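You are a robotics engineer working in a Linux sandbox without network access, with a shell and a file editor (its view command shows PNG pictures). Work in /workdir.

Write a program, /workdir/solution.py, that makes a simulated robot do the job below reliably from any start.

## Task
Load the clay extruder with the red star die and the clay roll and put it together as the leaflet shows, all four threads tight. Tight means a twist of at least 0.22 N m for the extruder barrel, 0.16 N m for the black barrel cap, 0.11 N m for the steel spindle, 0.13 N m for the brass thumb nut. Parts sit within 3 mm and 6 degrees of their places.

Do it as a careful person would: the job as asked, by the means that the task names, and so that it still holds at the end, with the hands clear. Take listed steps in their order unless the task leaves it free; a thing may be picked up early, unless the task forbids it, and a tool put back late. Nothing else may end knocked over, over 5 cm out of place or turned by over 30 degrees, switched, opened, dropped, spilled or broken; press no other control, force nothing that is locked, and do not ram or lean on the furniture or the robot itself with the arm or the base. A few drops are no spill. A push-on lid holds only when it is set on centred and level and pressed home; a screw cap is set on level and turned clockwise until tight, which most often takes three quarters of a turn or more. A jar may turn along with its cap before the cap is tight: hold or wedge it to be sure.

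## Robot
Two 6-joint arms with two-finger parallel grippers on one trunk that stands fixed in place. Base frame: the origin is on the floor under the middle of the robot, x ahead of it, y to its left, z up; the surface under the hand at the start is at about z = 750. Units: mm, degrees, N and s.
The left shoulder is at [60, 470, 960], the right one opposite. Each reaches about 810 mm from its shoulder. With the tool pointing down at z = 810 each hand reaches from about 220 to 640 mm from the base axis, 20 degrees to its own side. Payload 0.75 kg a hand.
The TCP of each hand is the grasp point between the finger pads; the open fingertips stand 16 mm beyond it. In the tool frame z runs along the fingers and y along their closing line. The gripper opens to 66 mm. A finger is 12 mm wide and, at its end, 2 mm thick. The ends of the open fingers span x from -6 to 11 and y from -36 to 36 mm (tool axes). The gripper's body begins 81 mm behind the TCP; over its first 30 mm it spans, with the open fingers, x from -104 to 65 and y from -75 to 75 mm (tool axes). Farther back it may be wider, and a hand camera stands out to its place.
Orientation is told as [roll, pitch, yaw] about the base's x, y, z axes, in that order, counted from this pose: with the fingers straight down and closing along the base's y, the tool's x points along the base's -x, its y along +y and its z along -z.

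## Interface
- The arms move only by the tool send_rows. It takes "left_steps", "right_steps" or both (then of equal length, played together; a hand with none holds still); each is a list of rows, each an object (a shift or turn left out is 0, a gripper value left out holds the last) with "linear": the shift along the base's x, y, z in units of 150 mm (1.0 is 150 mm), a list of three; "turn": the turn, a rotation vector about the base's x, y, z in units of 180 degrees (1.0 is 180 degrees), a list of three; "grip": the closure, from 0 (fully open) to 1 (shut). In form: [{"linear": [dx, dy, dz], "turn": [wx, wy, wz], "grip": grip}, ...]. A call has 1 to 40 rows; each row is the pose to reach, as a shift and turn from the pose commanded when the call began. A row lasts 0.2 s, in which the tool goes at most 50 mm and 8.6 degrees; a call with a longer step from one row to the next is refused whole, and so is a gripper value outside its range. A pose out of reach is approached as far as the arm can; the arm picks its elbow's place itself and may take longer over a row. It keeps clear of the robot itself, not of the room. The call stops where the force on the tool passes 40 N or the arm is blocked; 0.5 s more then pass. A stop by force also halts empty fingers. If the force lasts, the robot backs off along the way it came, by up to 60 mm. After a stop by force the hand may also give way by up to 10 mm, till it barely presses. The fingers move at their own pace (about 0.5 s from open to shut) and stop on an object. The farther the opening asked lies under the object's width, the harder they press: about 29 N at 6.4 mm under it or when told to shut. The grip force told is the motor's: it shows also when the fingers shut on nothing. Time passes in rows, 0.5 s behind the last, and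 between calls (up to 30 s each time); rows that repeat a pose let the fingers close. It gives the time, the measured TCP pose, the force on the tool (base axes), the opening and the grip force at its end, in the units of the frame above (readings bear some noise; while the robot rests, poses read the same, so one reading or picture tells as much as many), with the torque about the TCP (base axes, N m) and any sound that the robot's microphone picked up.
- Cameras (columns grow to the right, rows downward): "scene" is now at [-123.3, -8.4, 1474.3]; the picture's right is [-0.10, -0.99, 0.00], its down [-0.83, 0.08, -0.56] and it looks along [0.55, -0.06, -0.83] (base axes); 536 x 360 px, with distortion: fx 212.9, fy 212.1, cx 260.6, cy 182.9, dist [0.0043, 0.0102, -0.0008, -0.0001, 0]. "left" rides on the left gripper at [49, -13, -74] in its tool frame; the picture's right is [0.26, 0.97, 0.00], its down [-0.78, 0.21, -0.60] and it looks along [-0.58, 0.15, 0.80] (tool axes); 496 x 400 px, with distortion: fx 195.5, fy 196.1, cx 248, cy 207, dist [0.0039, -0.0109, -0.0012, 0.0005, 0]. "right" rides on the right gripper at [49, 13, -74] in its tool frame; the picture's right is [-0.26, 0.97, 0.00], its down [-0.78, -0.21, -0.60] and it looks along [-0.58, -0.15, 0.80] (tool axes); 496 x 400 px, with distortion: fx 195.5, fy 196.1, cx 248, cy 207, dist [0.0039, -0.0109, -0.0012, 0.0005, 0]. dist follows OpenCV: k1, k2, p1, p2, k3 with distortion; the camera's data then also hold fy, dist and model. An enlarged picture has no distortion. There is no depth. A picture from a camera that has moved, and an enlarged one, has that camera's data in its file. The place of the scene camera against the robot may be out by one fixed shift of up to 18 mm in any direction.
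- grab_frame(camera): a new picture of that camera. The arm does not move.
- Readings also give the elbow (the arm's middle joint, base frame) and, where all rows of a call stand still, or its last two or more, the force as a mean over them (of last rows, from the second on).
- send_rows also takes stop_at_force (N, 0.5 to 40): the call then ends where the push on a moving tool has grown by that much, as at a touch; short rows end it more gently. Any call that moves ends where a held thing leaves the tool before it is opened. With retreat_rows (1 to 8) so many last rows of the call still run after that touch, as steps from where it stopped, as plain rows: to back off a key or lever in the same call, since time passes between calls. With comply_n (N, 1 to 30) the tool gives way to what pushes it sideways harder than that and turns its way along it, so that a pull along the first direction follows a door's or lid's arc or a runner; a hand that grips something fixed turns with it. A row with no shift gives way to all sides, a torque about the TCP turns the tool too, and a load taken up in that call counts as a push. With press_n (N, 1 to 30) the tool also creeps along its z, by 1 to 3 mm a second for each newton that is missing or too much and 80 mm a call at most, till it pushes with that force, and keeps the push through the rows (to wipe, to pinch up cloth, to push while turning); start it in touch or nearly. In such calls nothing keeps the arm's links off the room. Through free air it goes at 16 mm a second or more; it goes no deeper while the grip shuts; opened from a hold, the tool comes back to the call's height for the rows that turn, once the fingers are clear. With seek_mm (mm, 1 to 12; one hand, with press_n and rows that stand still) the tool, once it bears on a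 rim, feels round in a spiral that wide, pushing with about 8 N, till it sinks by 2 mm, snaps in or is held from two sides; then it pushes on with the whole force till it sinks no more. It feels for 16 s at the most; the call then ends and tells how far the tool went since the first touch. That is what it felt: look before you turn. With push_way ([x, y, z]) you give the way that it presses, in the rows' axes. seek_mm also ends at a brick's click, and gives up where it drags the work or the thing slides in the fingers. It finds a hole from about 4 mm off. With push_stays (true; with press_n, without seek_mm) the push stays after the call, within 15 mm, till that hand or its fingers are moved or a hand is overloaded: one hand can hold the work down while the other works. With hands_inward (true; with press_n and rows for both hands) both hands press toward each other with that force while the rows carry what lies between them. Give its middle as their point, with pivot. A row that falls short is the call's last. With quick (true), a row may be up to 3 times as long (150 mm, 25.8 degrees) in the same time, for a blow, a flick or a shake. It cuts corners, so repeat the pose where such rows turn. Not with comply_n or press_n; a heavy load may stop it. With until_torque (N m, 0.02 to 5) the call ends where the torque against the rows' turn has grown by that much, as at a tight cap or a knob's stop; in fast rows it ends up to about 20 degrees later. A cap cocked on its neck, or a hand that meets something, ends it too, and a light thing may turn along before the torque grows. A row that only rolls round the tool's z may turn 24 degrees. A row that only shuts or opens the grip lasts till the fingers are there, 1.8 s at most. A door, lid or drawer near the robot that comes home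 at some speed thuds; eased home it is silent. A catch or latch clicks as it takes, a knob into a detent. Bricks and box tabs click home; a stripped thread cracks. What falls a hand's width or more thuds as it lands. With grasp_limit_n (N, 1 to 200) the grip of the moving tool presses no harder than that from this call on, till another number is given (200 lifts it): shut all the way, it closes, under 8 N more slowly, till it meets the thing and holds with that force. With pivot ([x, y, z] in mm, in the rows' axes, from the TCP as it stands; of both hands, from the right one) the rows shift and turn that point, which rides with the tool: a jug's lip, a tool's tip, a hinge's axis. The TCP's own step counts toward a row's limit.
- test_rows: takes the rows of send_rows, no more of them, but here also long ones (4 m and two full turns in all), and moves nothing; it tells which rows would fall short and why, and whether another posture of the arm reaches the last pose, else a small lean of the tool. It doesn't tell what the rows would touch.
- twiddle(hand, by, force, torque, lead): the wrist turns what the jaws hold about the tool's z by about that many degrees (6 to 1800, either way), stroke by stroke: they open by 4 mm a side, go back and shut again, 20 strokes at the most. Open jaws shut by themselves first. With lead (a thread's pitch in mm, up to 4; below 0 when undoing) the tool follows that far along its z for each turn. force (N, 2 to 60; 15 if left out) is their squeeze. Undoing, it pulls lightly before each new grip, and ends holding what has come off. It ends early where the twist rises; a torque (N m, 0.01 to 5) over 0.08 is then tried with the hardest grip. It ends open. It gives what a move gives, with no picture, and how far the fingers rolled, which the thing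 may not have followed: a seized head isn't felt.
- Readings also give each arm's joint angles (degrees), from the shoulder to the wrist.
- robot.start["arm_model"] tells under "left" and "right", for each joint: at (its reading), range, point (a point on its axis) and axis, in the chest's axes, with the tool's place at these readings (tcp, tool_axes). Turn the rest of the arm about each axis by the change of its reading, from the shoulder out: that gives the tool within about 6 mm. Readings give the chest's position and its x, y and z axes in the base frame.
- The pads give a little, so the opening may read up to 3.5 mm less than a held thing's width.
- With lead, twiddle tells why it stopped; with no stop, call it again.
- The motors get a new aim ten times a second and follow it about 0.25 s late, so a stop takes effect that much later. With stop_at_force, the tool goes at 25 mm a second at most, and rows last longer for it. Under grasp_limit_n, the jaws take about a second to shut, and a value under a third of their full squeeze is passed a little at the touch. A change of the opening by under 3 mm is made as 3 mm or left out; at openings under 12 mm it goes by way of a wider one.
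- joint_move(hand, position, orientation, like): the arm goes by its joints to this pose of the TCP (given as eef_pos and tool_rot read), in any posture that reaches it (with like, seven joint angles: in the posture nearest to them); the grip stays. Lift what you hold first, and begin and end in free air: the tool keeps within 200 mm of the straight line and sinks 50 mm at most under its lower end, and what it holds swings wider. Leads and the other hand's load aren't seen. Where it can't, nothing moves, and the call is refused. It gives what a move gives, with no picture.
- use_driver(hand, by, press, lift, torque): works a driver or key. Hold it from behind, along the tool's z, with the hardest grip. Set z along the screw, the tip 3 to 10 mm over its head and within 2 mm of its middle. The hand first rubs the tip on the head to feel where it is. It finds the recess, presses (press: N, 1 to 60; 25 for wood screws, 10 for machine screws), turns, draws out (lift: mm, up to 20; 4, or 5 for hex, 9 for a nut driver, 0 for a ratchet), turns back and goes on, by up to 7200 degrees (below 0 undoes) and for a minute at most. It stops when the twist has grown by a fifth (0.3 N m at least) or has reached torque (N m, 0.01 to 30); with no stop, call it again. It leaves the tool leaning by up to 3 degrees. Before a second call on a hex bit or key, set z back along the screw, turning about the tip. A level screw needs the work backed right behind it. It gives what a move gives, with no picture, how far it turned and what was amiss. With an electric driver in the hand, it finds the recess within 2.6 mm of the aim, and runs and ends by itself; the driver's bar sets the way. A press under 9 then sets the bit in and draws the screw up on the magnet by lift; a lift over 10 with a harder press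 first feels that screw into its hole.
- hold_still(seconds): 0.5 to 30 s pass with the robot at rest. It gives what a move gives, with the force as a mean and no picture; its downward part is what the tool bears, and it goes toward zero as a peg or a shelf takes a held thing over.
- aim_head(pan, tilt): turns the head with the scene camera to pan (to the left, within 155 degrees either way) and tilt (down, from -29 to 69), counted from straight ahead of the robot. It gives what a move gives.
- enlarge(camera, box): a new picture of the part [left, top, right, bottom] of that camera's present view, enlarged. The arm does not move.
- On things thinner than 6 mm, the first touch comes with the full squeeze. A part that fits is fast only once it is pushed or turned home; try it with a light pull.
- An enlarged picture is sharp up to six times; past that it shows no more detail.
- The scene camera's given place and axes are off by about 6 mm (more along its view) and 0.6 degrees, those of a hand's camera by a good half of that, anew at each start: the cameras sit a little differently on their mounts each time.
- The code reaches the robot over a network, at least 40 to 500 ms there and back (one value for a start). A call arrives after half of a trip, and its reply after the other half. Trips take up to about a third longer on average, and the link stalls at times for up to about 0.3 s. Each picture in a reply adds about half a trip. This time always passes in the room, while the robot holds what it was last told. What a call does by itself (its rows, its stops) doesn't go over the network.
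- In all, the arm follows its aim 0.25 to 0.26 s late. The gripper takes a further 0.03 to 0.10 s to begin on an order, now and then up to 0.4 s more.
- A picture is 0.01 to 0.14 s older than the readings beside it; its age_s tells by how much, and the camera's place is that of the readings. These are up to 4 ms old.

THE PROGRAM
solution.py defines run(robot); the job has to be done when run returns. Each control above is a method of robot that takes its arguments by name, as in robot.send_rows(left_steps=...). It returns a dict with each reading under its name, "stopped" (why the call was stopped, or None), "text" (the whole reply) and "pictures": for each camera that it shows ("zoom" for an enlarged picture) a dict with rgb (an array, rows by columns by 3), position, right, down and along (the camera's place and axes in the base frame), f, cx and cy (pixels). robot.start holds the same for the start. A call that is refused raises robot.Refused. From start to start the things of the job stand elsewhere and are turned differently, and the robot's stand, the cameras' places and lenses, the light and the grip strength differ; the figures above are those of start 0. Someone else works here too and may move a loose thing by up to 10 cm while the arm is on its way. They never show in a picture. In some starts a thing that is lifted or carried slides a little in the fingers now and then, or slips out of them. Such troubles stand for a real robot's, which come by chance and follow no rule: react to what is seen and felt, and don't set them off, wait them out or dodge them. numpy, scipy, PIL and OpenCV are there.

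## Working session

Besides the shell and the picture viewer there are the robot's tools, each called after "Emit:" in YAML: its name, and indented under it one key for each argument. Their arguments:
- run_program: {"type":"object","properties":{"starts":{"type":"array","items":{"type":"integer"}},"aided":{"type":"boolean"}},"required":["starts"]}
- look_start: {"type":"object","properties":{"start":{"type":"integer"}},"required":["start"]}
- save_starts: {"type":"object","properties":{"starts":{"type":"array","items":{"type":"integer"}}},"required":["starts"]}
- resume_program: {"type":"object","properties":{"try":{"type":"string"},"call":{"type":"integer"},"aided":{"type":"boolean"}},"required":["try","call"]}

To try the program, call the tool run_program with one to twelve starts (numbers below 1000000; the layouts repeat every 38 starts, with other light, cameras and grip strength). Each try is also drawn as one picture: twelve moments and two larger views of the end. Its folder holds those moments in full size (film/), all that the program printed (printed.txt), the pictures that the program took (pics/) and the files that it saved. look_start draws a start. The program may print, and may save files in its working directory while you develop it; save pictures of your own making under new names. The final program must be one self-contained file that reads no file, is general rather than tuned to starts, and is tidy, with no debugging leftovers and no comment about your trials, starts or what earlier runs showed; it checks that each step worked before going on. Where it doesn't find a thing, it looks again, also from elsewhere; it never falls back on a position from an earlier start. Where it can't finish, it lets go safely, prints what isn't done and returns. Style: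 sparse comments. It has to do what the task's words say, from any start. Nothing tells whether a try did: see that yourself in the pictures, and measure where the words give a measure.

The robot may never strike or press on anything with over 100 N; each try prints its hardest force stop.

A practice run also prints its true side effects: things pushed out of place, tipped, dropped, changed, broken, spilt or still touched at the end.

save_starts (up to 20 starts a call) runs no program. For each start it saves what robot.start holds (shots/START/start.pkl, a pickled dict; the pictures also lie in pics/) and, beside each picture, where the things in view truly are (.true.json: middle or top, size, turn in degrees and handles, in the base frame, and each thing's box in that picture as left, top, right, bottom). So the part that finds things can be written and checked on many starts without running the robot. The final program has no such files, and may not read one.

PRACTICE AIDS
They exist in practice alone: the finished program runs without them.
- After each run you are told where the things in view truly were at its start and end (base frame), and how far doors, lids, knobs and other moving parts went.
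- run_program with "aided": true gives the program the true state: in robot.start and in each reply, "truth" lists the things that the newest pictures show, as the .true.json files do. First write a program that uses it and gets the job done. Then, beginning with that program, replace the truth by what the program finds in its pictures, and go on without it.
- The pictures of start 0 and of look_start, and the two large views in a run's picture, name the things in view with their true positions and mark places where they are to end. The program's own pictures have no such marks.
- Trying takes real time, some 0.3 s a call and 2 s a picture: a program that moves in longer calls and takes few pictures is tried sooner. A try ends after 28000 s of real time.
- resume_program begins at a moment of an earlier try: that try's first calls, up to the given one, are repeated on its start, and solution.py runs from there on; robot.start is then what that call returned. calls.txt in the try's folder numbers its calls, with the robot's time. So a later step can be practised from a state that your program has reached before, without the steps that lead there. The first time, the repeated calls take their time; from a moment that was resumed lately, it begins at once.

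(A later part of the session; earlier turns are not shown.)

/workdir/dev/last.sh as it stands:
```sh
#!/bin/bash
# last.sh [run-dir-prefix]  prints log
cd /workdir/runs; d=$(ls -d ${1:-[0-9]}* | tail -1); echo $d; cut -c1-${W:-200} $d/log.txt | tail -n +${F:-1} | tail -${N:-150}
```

```bash
cd /workdir/dev; F=27 N=400 W=170 ./last.sh | grep -v "settle" | tail -n +22 | grep -v "down 0" | cut -c1-150
```

```text
131|179 rest 68.2 T(1,-1) z66-86 yaw113 tilt2
135|184 placed T(1,-1) z66-84 yaw113 tilt0
135|184 SAVED die
survey sli0.92 bar0.88 die0.97 die1.00 rol0.97 cap0.86 bar0.88 nut0.91 pis0.85 spi0.83
144|186 plan barrel 4.3 3.06 left -90 [ 0.  0. 50.] None
148|194 look v7 barrel 0.76 [0.  0.3 0.1] [-0.2  0.2  0.6]
158|204 shut 35.3 32.1
162|209 look v8 barrel 0.74 [ 0.  -0.5 -0.1] [-0.3  1.2  0.3]
162|209 hold 35.3 [-0.19  0.44 -0.67] [ 0.12 -0.6   0.18]
162|209 placing 1.38 [ 60.92  50.37  88.04  58.42 -64.4  -34.23]
165|212 refused [ 46.56  36.78  67.96  58.36   9.16 -16.64] [ 60.84  29.6   83.85 115.5  -64.8  -68.91]
166|212 refused [ 46.56  36.78  67.96  58.36   9.16 -16.64] [ 53.7   33.19  75.9   86.93 -27.82 -42.78]
172|218 look v9 red star die 0.96 [ 0. -0.  0.] [0.2 0.5 0.2]
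177|224 look v10 barrel 0.67 [-0.3 -3.2  0. ] [ 1.2 -0.2 -0.9]
177|224 hold 35.3 [0.25 0.34 0.19] [ 0.1  -3.83  0.38]
179|225 over [-0.1   0.28 21.07] [-0.08  0.36  0.08]
183|234 down 1 [-0.47  0.16  0.55] [ 0.12  0.31 -0.01] [-6.3 11.5  4.1]
184|234 rest 68.55 T(0,0) z68-161 yaw143 tilt0
186|238 first (np.float64(59.640010461187245), False) T(0,0) z68-160 yaw83 tilt0
190|242 placed T(0,0) z68-160 yaw83 tilt0
190|242 strokes left -28 3.95 120 [ 54.51  56.25  44.54 -27.65  70.51  76.07] [ 37.79  55.93  45.15  27.62  69.95 -75.63]
196|250 look v11 barrel 0.89 [ 0.  -0.1  0. ] [-0.9 -0.4  0.6]
197|250 height 69.11 T(0,0) z68-160 yaw83 tilt0
208|270 stroke 119.61 False 51.1 0.16 [ 0.92 -0.36  0.88] T(0,0) z67-160 yaw-37 tilt0
219|290 stroke 239.18 False 51.1 0.15 [ 1.06  3.14 -1.94] T(0,0) z66-159 yaw-158 tilt0
228|310 stroke 359.07 False 50.8 0.13 [ 0.2   0.36 -1.19] T(0,0) z66-158 yaw83 tilt0
237|329 stroke 478.9 False 50.8 0.16 [ 0.49  0.74 -1.42] T(0,0) z65-158 yaw-38 tilt0
246|351 stroke 598.53 False 51.1 0.12 [ 0.81  0.84 -0.46] T(0,0) z64-157 yaw-158 tilt0
253|368 stroke 718.22 False 50.8 0.17 [ 0.82  1.34 -0.38] T(0,0) z64-156 yaw83 tilt0
259|385 stroke 838.01 False 50.8 0.19 [ 1.    0.44 -0.32] T(0,0) z63-156 yaw-39 tilt0
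265|400 stroke 958.25 False 51.1 0.16 [ 0.47 -0.73 -0.35] T(0,0) z62-155 yaw-160 tilt0
271|416 stroke 1077.99 False 51.1 0.43 [ 0.49 -0.05 -0.99] T(0,0) z62-155 yaw136 tilt0
277|432 stroke 1198.07 False 51.1 0.37 [ 0.88  0.05 -1.41] T(0,0) z62-155 yaw135 tilt0
283|448 stroke 1317.51 False 51.1 0.47 [ 0.91  1.33 -1.74] T(0,0) z62-155 yaw134 tilt0
289|464 stroke 1437.14 False 51.1 0.47 [ 0.6   0.34 -1.69] T(0,0) z62-155 yaw134 tilt0
296|481 stroke 1556.82 False 51.5 0.55 [ 0.38 -1.54 -0.01] T(0,0) z62-155 yaw133 tilt0
302|497 stroke 1675.8 False 51.5 0.57 [ 0.73  0.04 -1.2 ] T(0,0) z62-155 yaw132 tilt0
308|513 stroke 1795.03 False 51.5 0.6 [ 1.02  0.73 -0.51] T(0,0) z62-155 yaw131 tilt0
316|530 stroke 1914.38 False 51.5 0.64 [-0.02 -1.75 -0.71] T(0,0) z62-155 yaw130 tilt0
323|547 stroke 2034.11 False 51.5 0.68 [ 0.79 -0.26 -1.09] T(0,0) z62-155 yaw130 tilt0
329|563 stroke 2153.44 False 51.5 0.62 [ 0.2  -0.84 -0.6 ] T(0,0) z62-155 yaw129 tilt0
335|578 stroke 2272.57 False 51.5 0.69 [ 0.32 -0.65 -0.4 ] T(0,0) z62-155 yaw129 tilt0
341|594 stroke 2391.8 False 51.5 0.69 [ 0.1  -0.65 -0.5 ] T(0,0) z62-155 yaw128 tilt0
   # 347 send_rows stopped: stopped in row 19 (left hand): the torque grew by the amount asked; the commanded pose is now the measured one
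348|611 stroke 2453.28 True 51.1 -0.38 [ 2.15 -1.45 -0.02] T(0,0) z62-155 yaw128 tilt0
361|629 snug 0.13 0.49 [ 0.44  0.42  0.75  0.26 -0.07 -1.69]
370|638 look v12 barrel 0.75 [ 0.  0. -0.] [0.8 0.4 0.8]
371|638 screwed 2453.28 62.85 T(0,0) z62-155 yaw128 tilt0
371|638 SAVED barrel
survey sli0.92 bar0.89 die0.97 die0.97 rol0.99 cap0.87 nut0.92 pis0.88 spi0.83
380|641 plan clay roll 4.93 3.0 left -28 [ 0.    0.   50.49] None
384|648 look v14 clay roll 0.88 [-0.1  0.  -0. ] [ 0.1 -1.2  0.5]
392|658 shut 27.4 4.2
396|662 look v15 clay roll 0.99 [-0.1  0.1 -0. ] [ 1.1 -0.3  0.7]
396|662 hold 27.4 [ 0.44  0.54 -0.26] [-48.4    0.   -92.69]
396|662 placing 1.0 [46.48 37.08 63.06 -1.1  52.35  1.44]
399|666 look v16 barrel 0.61 [0.1 0.  0. ] [ 0.1 -0.3 -0.1]
404|670 look v17 clay roll 0.97 [0.3 0.4 0. ] [-0.7  0.3  0.5]
404|670 hold 27.4 [ 0.96  0.42 -0.85] [-48.91   0.5  -92.56]
411|678 over [-0.58 -0.58 43.1 ] [ 0.06 -0.05 -0.01]
419|686 rest 114.02 T(0,0) z113-170 yaw114 tilt2
423|691 placed T(-1,-1) z84-140 yaw114 tilt0
423|691 SAVED roll
survey sli0.91 bar0.89 die0.97 die0.97 cap0.88 nut0.91 pis0.86 spi0.84
432|693 plan piston 6.91 3.72 left 28 [ 0.    0.   20.99] None
436|700 look v19 piston 0.87 [-0.   0.1 -0. ] [-0.2  0.3  0.2]
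444|708 shut 13.0 32.3
448|713 look v20 piston 0.83 [-0.1 -1.9 -0. ] [-0.1  0.5  0. ]
448|713 hold 13.0 [-0.52  0.92 -0.  ] [-13.87  -1.25  26.86]
448|713 placing 2.0 [  50.69   37.97   62.51  -16.74   54.65 -143.03]
452|716 look v21 barrel 0.65 [ 0.  -0.1  0. ] [0.5 0.3 0.4]
457|722 look v22 piston 0.7 [-0.3 -0.1 -0. ] [0.  0.2 0.7]
457|722 hold 13.0 [-0.24  0.68 -0.5 ] [-14.01  -1.02  26.78]
464|730 over [ 1.05 -1.54 17.32] [-0.46 -0.35 -0.14]
467|737 down 1 [-0.3  -0.44  3.51] [ 0.13 -0.05 -0.09] [-11.   13.9  -3.5]
469|738 rest 140.44 T(1,0) z140-165 yaw130 tilt2
473|743 placed T(0,0) z140-164 yaw130 tilt0
473|743 SAVED piston
survey sli0.93 bar0.86 die0.97 die0.97 cap0.88 nut0.89 spi0.83
482|746 plan barrel cap 6.9 3.23 right -40 [ 0.    0.   24.95] None
486|752 look v24 barrel cap 0.93 [-0.5  0.8  0. ] [-1.4  0.3 -1.4]
495|762 shut 46.8 32.0
499|766 look v25 barrel cap 0.84 [ 0.6 -0.5  0. ] [-0.6  0.4  1.4]
499|766 hold 46.8 [-0.96  0.38 -0.05] [47.49 -0.8  57.46]
499|766 placing 1.55 [ 41.3   46.92  50.71  25.8   50.92 -43.22]
502|769 look v26 barrel 0.72 [-0.1 -0.   0. ] [ 0.  -0.5  0.3]
507|773 look v27 barrel cap 0.87 [ 2.2 -1.1 -0. ] [-0.4 -0.9 -0.3]
507|773 hold 46.8 [-0.01  0.4  -0.76] [46.57 -3.22 58.26]
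510|776 over [-0.    0.49 19.9 ] [ 0.04  0.03 -0.08]
514|784 down 1 [ 0.68  0.53 11.17] [ 0.24  0.05 -0.23] [-19.3 -16.9   0.7]
515|789 down 2 [ 0.72  0.52 11.17] [ 0.21 -0.03 -0.09] [-18.1 -17.7   1. ]
516|794 down 3 [ 0.76  0.69 11.2 ] [ 0.41 -0.08 -0.48] [-17.2 -15.5  -0.6]
517|798 down 4 [ 1.1   0.77 11.11] [ 0.39 -0.16 -0.44] [-17.8 -14.6  -1.3]
518|803 down 5 [ 1.18  0.94 11.  ] [ 0.29 -0.13 -0.34] [-18.5 -16.5   0.9]
519|807 down 6 [ 1.2   1.08 11.01] [ 0.39 -0.16 -0.54] [-16.6 -14.8   0.3]
520|807 rest 149.01 T(0,0) z149-189 yaw-172 tilt0
522|812 first (np.float64(59.13835538595873), False) T(0,0) z148-188 yaw128 tilt0
526|816 placed T(0,0) z148-188 yaw128 tilt0
526|816 strokes left -40 4.24 120 [ 57.78  50.09  46.76 -39.7   73.15  80.47] [ 34.54  49.67  47.56  39.7   72.44 -80.2 ]
531|823 look v28 barrel cap 0.85 [-0.   0.1 -0. ] [ 0.6  0.8 -0.8]
532|823 height 148.21 T(0,0) z148-188 yaw128 tilt0
538|838 stroke 119.66 False 46.4 0.13 [-0.29 -0.07 -1.16] T(0,1) z148-188 yaw8 tilt0
546|856 stroke 239.88 False 46.4 0.2 [-0.53 -1.26 -0.19] T(0,0) z147-187 yaw-112 tilt0
552|872 stroke 360.71 False 46.8 0.13 [-0.47 -1.35 -0.63] T(0,0) z146-186 yaw127 tilt0
558|888 stroke 481.31 False 46.4 0.17 [-0.46 -1.35 -1.15] T(0,0) z146-186 yaw6 tilt0
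   # 564 send_rows stopped: stopped in row 6 (left hand): the torque grew by the amount asked; the commanded pose is now the measured one
565|901 stroke 499.37 True 46.4 -0.23 [ 0.21 -0.66 -0.12] T(0,0) z145-186 yaw-12 tilt0
578|918 snug 0.03 0.16 [ 0.14  0.03  0.37 -0.06  0.12 -0.75]
589|935 stroke 619.23 False 46.8 0.13 [ 0.12 -2.27  4.06] T(1,0) z145-185 yaw-139 tilt0
600|955 stroke 739.27 False 46.8 0.18 [-0.11 -2.77  5.69] T(0,0) z144-184 yaw100 tilt0
611|979 stroke 858.95 False 47.2 0.08 [ 1.55 -0.7   5.98] T(0,0) z144-184 yaw-20 tilt0
622|1002 stroke 978.32 False 46.8 0.15 [ 0.61 -2.21  4.83] T(0,0) z143-183 yaw-140 tilt0
   # 632 send_rows stopped: stopped in row 4 (left hand): the torque grew by the amount asked; the commanded pose is now the measured one
633|1018 stroke 988.6 True 47.2 -0.33 [ 0.81 -1.2   7.25] T(0,0) z143-183 yaw-150 tilt0
643|1032 snug 0.16 0.1 [-0.04 -0.22 -0.11 -0.39  0.29  0.18]
   # 650 send_rows stopped: stopped in row 4 (left hand): the torque grew by the amount asked; the commanded pose is now the measured one
651|1041 stroke 998.28 True 46.4 -0.49 [-0.21 -1.33 -0.16] T(0,0) z143-183 yaw-167 tilt0
659|1053 snug 0.13 0.27 [-0.02  0.02  0.08 -0.04  0.28 -0.74]
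668|1063 look v29 barrel cap 0.89 [ 0.   0.1 -0. ] [ 0.5 -1.3 -0.4]
669|1063 screwed 998.28 142.28 T(0,0) z143-183 yaw-173 tilt0
669|1063 SAVED cap
survey sli0.90 bar0.86 die0.97 die0.99 nut0.89 spi0.80
678|1065 plan spindle 8.56 4.83 right 75 [ 0.   0.  44.5] None
682|1072 look v31 spindle 0.7 [-0.3 -1.2  0.1] [ 1.5 -0.4 -1.4]
692|1082 shut 29.2 31.8
696|1086 look v32 spindle 0.72 [ 0.7  1.5 -0.1] [1.9 2.1 0. ]
696|1086 hold 29.2 [-0.23  0.31 -0.03] [159.75   0.21 -45.44]
696|1086 placing 2.73 [  56.64   39.47   81.15 -106.74   33.54  -59.35]
700|1090 look v33 barrel cap 0.84 [-0.1 -0.  -0. ] [1.3 0.2 0.9]
705|1097 look v34 spindle 0.72 [ 0.1 -0.1 -0. ] [1.3 0.5 1.2]
705|1097 hold 28.8 [1.7  0.38 0.85] [159.72   0.34 -45.54]
712|1104 over [-1.51 -0.3  28.39] [-0.04  0.35 -0.24]
714|1110 down 1 [ 0.35  0.94 27.99] [ 0.44 -0.73  0.23] [1.6 6.9 0.7]
715|1114 down 2 [ 0.61  1.23 27.9 ] [ 0.26 -0.44 -0.15] [2.6 7.7 0.3]
716|1119 down 3 [ 1.28  1.62 27.91] [ 0.42 -0.75  0.24] [ 6.9 10.7 -0.3]
717|1124 down 4 [ 1.37  1.84 27.8 ] [ 0.3  -0.63 -0.14] [ 4.7 10.4  0.7]
718|1128 down 5 [ 1.49  1.86 27.65] [ 0.32 -0.6   0.15] [ 4.3 10.4  0.9]
719|1133 down 6 [ 1.68  1.9  27.47] [ 0.4  -0.67 -0.06] [ 4.3 10.1 -0.8]
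720|1133 rest 168.47 T(0,0) z171-242 yaw-168 tilt0
722|1136 first (np.float64(33.719841739947356), False) T(0,0) z170-242 yaw158 tilt0
726|1141 placed T(0,0) z170-242 yaw158 tilt0
```

View /workdir/runs/030_start6/film.png

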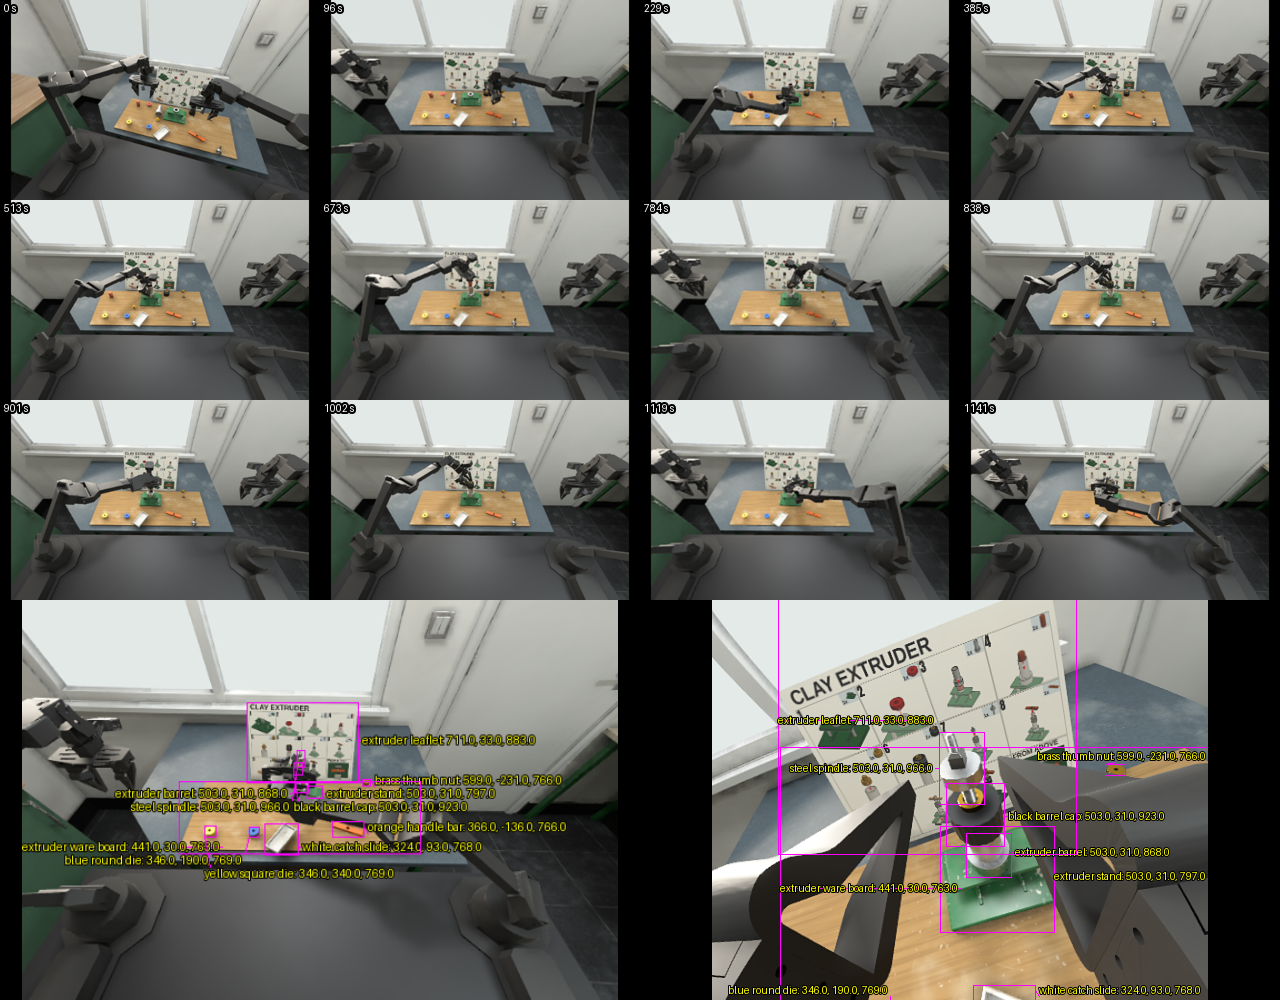

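```bash
cd /workdir/dev; N=900 W=190 ./last.sh | grep -E "settle|over|shut" | sed 's/ \+/ /g; s/\[ /[/g; s/ \]/]/g' | head -60
```

```text
100|126 settle [-0.19 -0.08 -1.23] [0.07 0.72 -0.03 -0.18 -0.51 0.14] [0.03 0.84 -0.13 -0.66 -0.27 0.42] [-0.1 0.08 -0.22 -0.21 0.09 0.06]
101|127 settle [-0.11 -1.52 0.16] [0. 0. 0. 0.62 -0.15 -0.41] [-0.01 0.01 -0.07 0.76 -0.07 -0.11] [-0.06 -0.04 -0.22 0.28 -0.14 -0.22]
103|129 settle [0.05 -0.09 -2.5] [0.03 0. 0.71 -0.02 -1.35 0.27] [0. -0.03 0.74 -0.33 -1.95 0.64] [-0.04 -0.22 0.07 0.08 -0.66 -0.18]
104|130 settle [-2.06 -0.16 -0.74] [0. 0. 0. 0.42 0.58 -0.47] [0.01 0. 0.04 0.39 0.39 -0.97] [-0.04 -0.22 0.04 0.08 -0.05 -0.56]
105|132 shut 35.6 32.1
119|145 settle [-0.81 -0.96 -0.2] [0. 0. 0. 0.35 -0.02 -0.06] [0.02 0.02 0.01 0.24 0.4 0.] [0.03 0.27 -0.41 0.11 0.41 0.01]
120|146 settle [1.09 -1.36 -0.06] [0. 0. 0. 0.04 -0.45 -0.01] [0.03 -0. -0.05 0.21 -0.12 0.03] [0.03 0.27 -0.41 0.22 0.41 0.01]
121|147 settle [1.32 -0.14 -0.16] [0. 0. 0. -0.24 -0.26 0.01] [-0.04 0.04 -0.14 -0.24 -0.03 -0.12] [0.03 0.27 -0.41 0.05 0.08 0.01]
121|147 over [0.11 0.55 11.69] [-0.02 0.01 -0.11]
150|196 settle [-0.5 0.27 -1.48] [0.01 0. 1.24 0. -1.61 -0.27] [-0.01 0.06 0.51 0.2 -0.81 -0.2] [-0.24 0.5 -0.54 0.14 0.6 -0.15]
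151|197 settle [-0.27 0.77 -0.84] [0.02 0. 0.63 -0.19 -0.72 -0.07] [-0.01 0.13 0.35 -0.06 -0.55 -0.14] [-0.24 0.5 0.19 0.14 -0.2 -0.21]
153|199 settle [2.3 -1.99 3.4] [0.03 0. -0.73 0.03 0.24 0.07] [-0.06 0.09 -1.43 0.04 0.94 -0.17] [-0.24 0.32 -0.5 0.02 0.38 -0.21]
154|200 settle [-1.18 -0.11 -2.67] [0.09 0. 0.54 -0.01 -0.54 0.24] [-0.01 0.03 1. -0.06 -0.97 0.03] [-0.24 0.32 0.2 0.02 -0.32 -0.21]
155|201 settle [0.21 -1.44 2.52] [0.1 0. -0.51 0.04 0.49 0.22] [0.01 -0.04 -0.97 0.04 0.37 -0.03] [-0.14 0.32 -0.27 0.02 0.12 0.]
156|202 settle [-2.86 0.92 -2.43] [0.08 0. 0.53 0. 0.04 0.24] [-0.02 0.06 0.14 0.1 0.58 0.45] [-0.06 0.32 0.2 0.03 0.23 0.25]
157|203 settle [-0.39 -0.52 -1.48] [0.11 0. 0.28 -0.09 -0.43 -0.19] [0.06 -0.05 0.51 -0.16 -0.36 0.06] [0.04 0.32 0.59 0.03 -0.3 0.04]
158|204 shut 35.3 32.1
179|225 over [-0.1 0.28 21.07] [-0.08 0.36 0.08]
201|255 settle [2.82 0.32 -8.91] [-0.29 0. 1.78 -0.23 -2.5 0.47] [-0.27 0.16 0.91 -0.27 -2.14 0.31] [0.03 0.28 -0.49 -0.4 0.04 -0.03]
202|256 settle [-1.08 1.37 -3.26] [-0. 0. 0.56 0.02 -0.12 0.12] [-0.02 0.03 1.54 -0.09 -0.88 0.44] [0.01 0.28 0.39 -0.36 -0.32 0.13]
203|257 settle [0.88 -1.31 5.49] [0.02 0. -1.04 0.11 0.83 -0.32] [0.03 -0.11 -2.34 0.09 1.79 -0.73] [0.01 0.28 -0.59 -0.36 0.45 -0.2]
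204|258 settle [-1.47 1.4 -8.36] [-0.03 0. 1.52 0.02 -1.13 0.42] [-0.05 0. 2.11 -0.2 -1.7 0.87] [0.01 0.28 0.71 -0.34 -0.51 0.21]
205|259 settle [-0.02 -0.88 2.9] [0.03 0. -0.6 0.19 0.54 -0.41] [0.04 0.06 -1.04 0.04 0.96 -0.58] [0.01 0.28 0.11 -0.34 0.06 -0.24]
212|278 settle [0.89 -1.47 3.38] [-0.06 0. -0.69 0.32 0.26 0.2] [-0.02 0.07 -1.4 0.37 0.25 0.16] [-0.06 0.22 -0.46 -0.02 0.21 -0.01]
213|279 settle [-1.04 2.6 -3.25] [-0.05 0. 0.56 -0.03 0.13 0.01] [-0.17 0.03 -0. 0.23 0.67 -0.03] [-0.1 0.22 0.24 -0.07 0.21 0.03]
214|280 settle [-0.67 -0.4 -2.29] [0.12 0. 0.5 -0.24 -0.49 0.01] [0.08 -0.02 0.96 -0.25 -0.5 0.03] [0.02 0.22 0.8 -0.07 -0.33 0.03]
215|281 settle [0.7 -1.76 2.48] [0.4 0. 0. -1.33 -0.27 0.9] [0.34 -0.03 0.34 -1.13 -0.74 0.72] [0.06 0.22 0.34 -0.07 -0.32 0.03]
216|282 settle [0.09 0.33 2.09] [-0.28 0. -0.69 1.07 0.66 -0.67] [-0.2 0.03 -0.58 1.15 1.01 -0.71] [0.12 0.22 0.34 -0.28 0.15 0.21]
223|299 settle [1.79 -2. 3.91] [-0. 0. -0.66 -0.09 0.02 0.23] [0.01 0.02 -1.58 -0.19 0.2 0.45] [0.12 0.33 -0.54 -0.35 0.34 0.4]
224|300 settle [-1.85 2.31 -5.11] [-0.02 0. 0.86 0.1 -0.14 -0.22] [-0.03 -0.03 1.24 0.16 0. 0.01] [0.12 0.33 0.38 -0.25 0.34 0.18]
225|301 settle [1.1 -1.67 1.92] [0.27 0. 0. -1.01 -0.39 0.43] [0.26 0.17 -0.27 -1.11 -0.21 0.29] [0.12 0.33 0.01 -0.32 0.2 -0.04]
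232|319 settle [1.79 -1.11 3.76] [-0.11 0. -0.71 0.15 0.23 0.04] [-0.04 0.38 -2.32 0.27 1.5 -0.18] [0.02 0.61 -1.2 -0.12 0.93 -0.13]
233|320 settle [-0.46 1.29 -4.51] [-0.05 0. 0.83 -0.04 -0.59 0.04] [-0.14 -0.01 1.36 -0.13 -1.12 -0.02] [-0.04 0.61 0.41 -0.24 -0.34 -0.13]
234|321 settle [-0.49 -0.84 2.57] [0.5 0. 0. -1.48 0.21 1.14] [0.44 0.1 -0.17 -1.3 0.42 0.88] [0.04 0.61 -0.12 -0.15 0.19 -0.13]
241|337 settle [2.2 -1.31 5.86] [-0.1 0. -1.09 0.12 0.56 -0.2] [-0.15 0.05 -1.88 0.36 1.03 -0.34] [-0.08 0.34 -0.69 -0.05 0.27 -0.22]
242|338 settle [-0.75 1. -3.48] [0.04 0. 0.69 -0.2 -0.4 0.1] [-0.03 -0.05 0.59 -0.26 -0.63 -0.06] [-0.03 0.34 0.09 -0.29 -0.2 -0.07]
243|339 settle [-1.37 0.49 -1.28] [0. 0. 0. 0.41 0.33 -0.07] [-0.01 0.05 -0.1 0.35 0.38 -0.05] [0.05 0.34 0.19 -0.24 0.03 -0.07]
250|360 settle [1.29 -1.79 4.31] [-0.03 0. -0.81 0.15 0.3 0.15] [-0.03 0.03 -0.78 0.2 0.39 0.37] [0.01 0.27 -0.48 -0.09 0.19 0.11]
293|472 settle [-0.98 -0.84 0.86] [0.28 0. 0. -0.56 0.12 0.39] [0.3 0.01 -0.1 -0.58 0.23 0.51] [0.21 0.06 -0.12 -0.43 -0.02 0.43]
312|521 settle [1.72 0.39 -0.35] [-0.24 0. 0. 0.26 -0.31 -0.5] [0.01 0.04 -0.16 -0. -0.2 -0.4] [0.05 0.3 -0.54 -0.39 0.06 -0.01]
313|522 settle [1.13 1.5 -0.93] [-0.31 0. 0. 0.52 0. -0.3] [-0.42 0. -0.04 0.57 0.01 -0.14] [-0.19 0.3 -0.54 -0.12 -0.06 -0.1]
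320|539 settle [-2.28 -0.52 0.58] [0.34 0. 0. -0.44 0.45 0.67] [0.26 0.13 -0.3 -0.35 0.68 1.15] [0.06 0.22 -0.49 -0.23 0.31 0.38]
345|603 settle [-1. -1.14 -0.85] [0. 0. 0. 0.49 -0.14 -0.97] [0.03 0.25 -0.54 0.45 0.04 -1.23] [0.16 0.28 -0.48 -0.12 0.19 -0.36]
352|617 settle [-2.85 3.96 -15.9] [-0.39 0. 2.54 1.19 -1.64 0.35] [-0.04 0.41 -0.4 0.98 0.32 0.56] [-0.26 -0.1 1.2 1. -1.2 0.13]
353|618 settle [-0.61 4.82 -12.12] [-0.34 0. 2.12 0.28 -1.29 -0.42] [-0.32 -0.07 0.48 0.09 -0.12 -0.04] [-0.61 -0.1 1.2 1.2 -1.2 -0.08]
354|619 settle [-2.15 1.55 -10.03] [-0.03 0. 1.79 0.17 -1.32 -0.36] [0.03 0.06 -0.29 0.06 0.49 -0.53] [-0.63 -0.1 1.2 1.2 -1.2 -0.46]
355|620 settle [-1.55 1.14 -10.75] [-0.05 0. 1.95 0.14 -1.7 0.13] [-0.02 -0.02 -0.49 0.19 0.41 -0.03] [-0.63 -0.1 1.2 1.2 -1.2 -0.28]
356|621 settle [-1.64 1.56 -13.34] [-0.04 0. 2.48 -0.03 -2.12 0.16] [-0.04 0.1 0.47 -0.08 -0.89 0.15] [-0.67 -0.1 1.2 1.15 -1.2 -0.12]
386|650 settle [-1.36 -0.83 -1.41] [0.16 0. 1.17 0.24 -1.58 -0.1] [0.15 0.01 0.76 0.08 -1.02 0.19] [0.08 0.12 0.06 0.22 0.12 0.17]
388|652 settle [-0.89 0.5 -2.11] [-0.02 0. 0.43 0.02 -0.44 -0.26] [-0.03 0.01 0.71 0.11 -0.28 -0.05] [0.02 0.18 0.47 0.26 0.26 0.21]
389|653 settle [2.21 0.05 0.96] [0.01 0. -0.29 -0.08 -0.14 -0.22] [0.03 -0.01 0.09 0.11 -0.45 -0.32] [0.02 0.18 0.19 0.26 0.11 -0.01]
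390|654 settle [1.22 0.38 1.38] [-0.03 0. -0.36 -0.18 0.27 0.08] [-0.02 -0.02 -0.46 -0.5 0.46 0.05] [0.02 0.18 -0.2 0.08 0.42 0.09]
391|655 settle [0.29 -0.72 -0.31] [0.11 0. 0. -0.05 -0.16 0.34] [-0.02 0.07 -0.13 0.13 0.23 -0.04] [0.02 0.18 -0.1 0.4 0.23 0.09]
392|658 shut 27.4 4.2
407|674 settle [-0.08 -0.92 0.68] [0.09 0. -0.61 -0.08 0.52 0.16] [0.01 0.04 -0.93 -0.28 1.1 0.4] [-0.04 0.02 -0.55 -0.09 0.34 0.23]
408|675 settle [-0.45 -1.84 -0.16] [0. 0. 0. 0.43 -0.25 -0.41] [0.02 -0.04 -0.22 0.52 0.16 -0.34] [0.04 0.02 -0.23 0.11 -0.24 -0.02]
409|676 settle [0.89 -0.11 -0.5] [0.06 0. 0.53 -0.3 -0.73 0.09] [-0.03 0.02 -0.03 -0.04 -0.89 -0.08] [0.04 0.02 -0.23 0.03 -0.66 -0.08]
410|676 settle [-2.1 2.28 -0.8] [0.09 0. 0.52 -0.27 0.2 0.17] [0.03 0.02 1.02 -0.21 -0.04 0.05] [0.13 0.02 0.33 -0.23 -0.5 -0.08]
411|678 settle [0.56 -1.19 0.64] [0.06 0. -0.52 -0.07 0.26 0.13] [0.18 -0.06 -0.72 -0.21 0.48 0.27] [0.18 0.02 -0.16 -0.29 -0.26 0.04]
411|678 over [-0.58 -0.58 43.1] [0.06 -0.05 -0.01]
```

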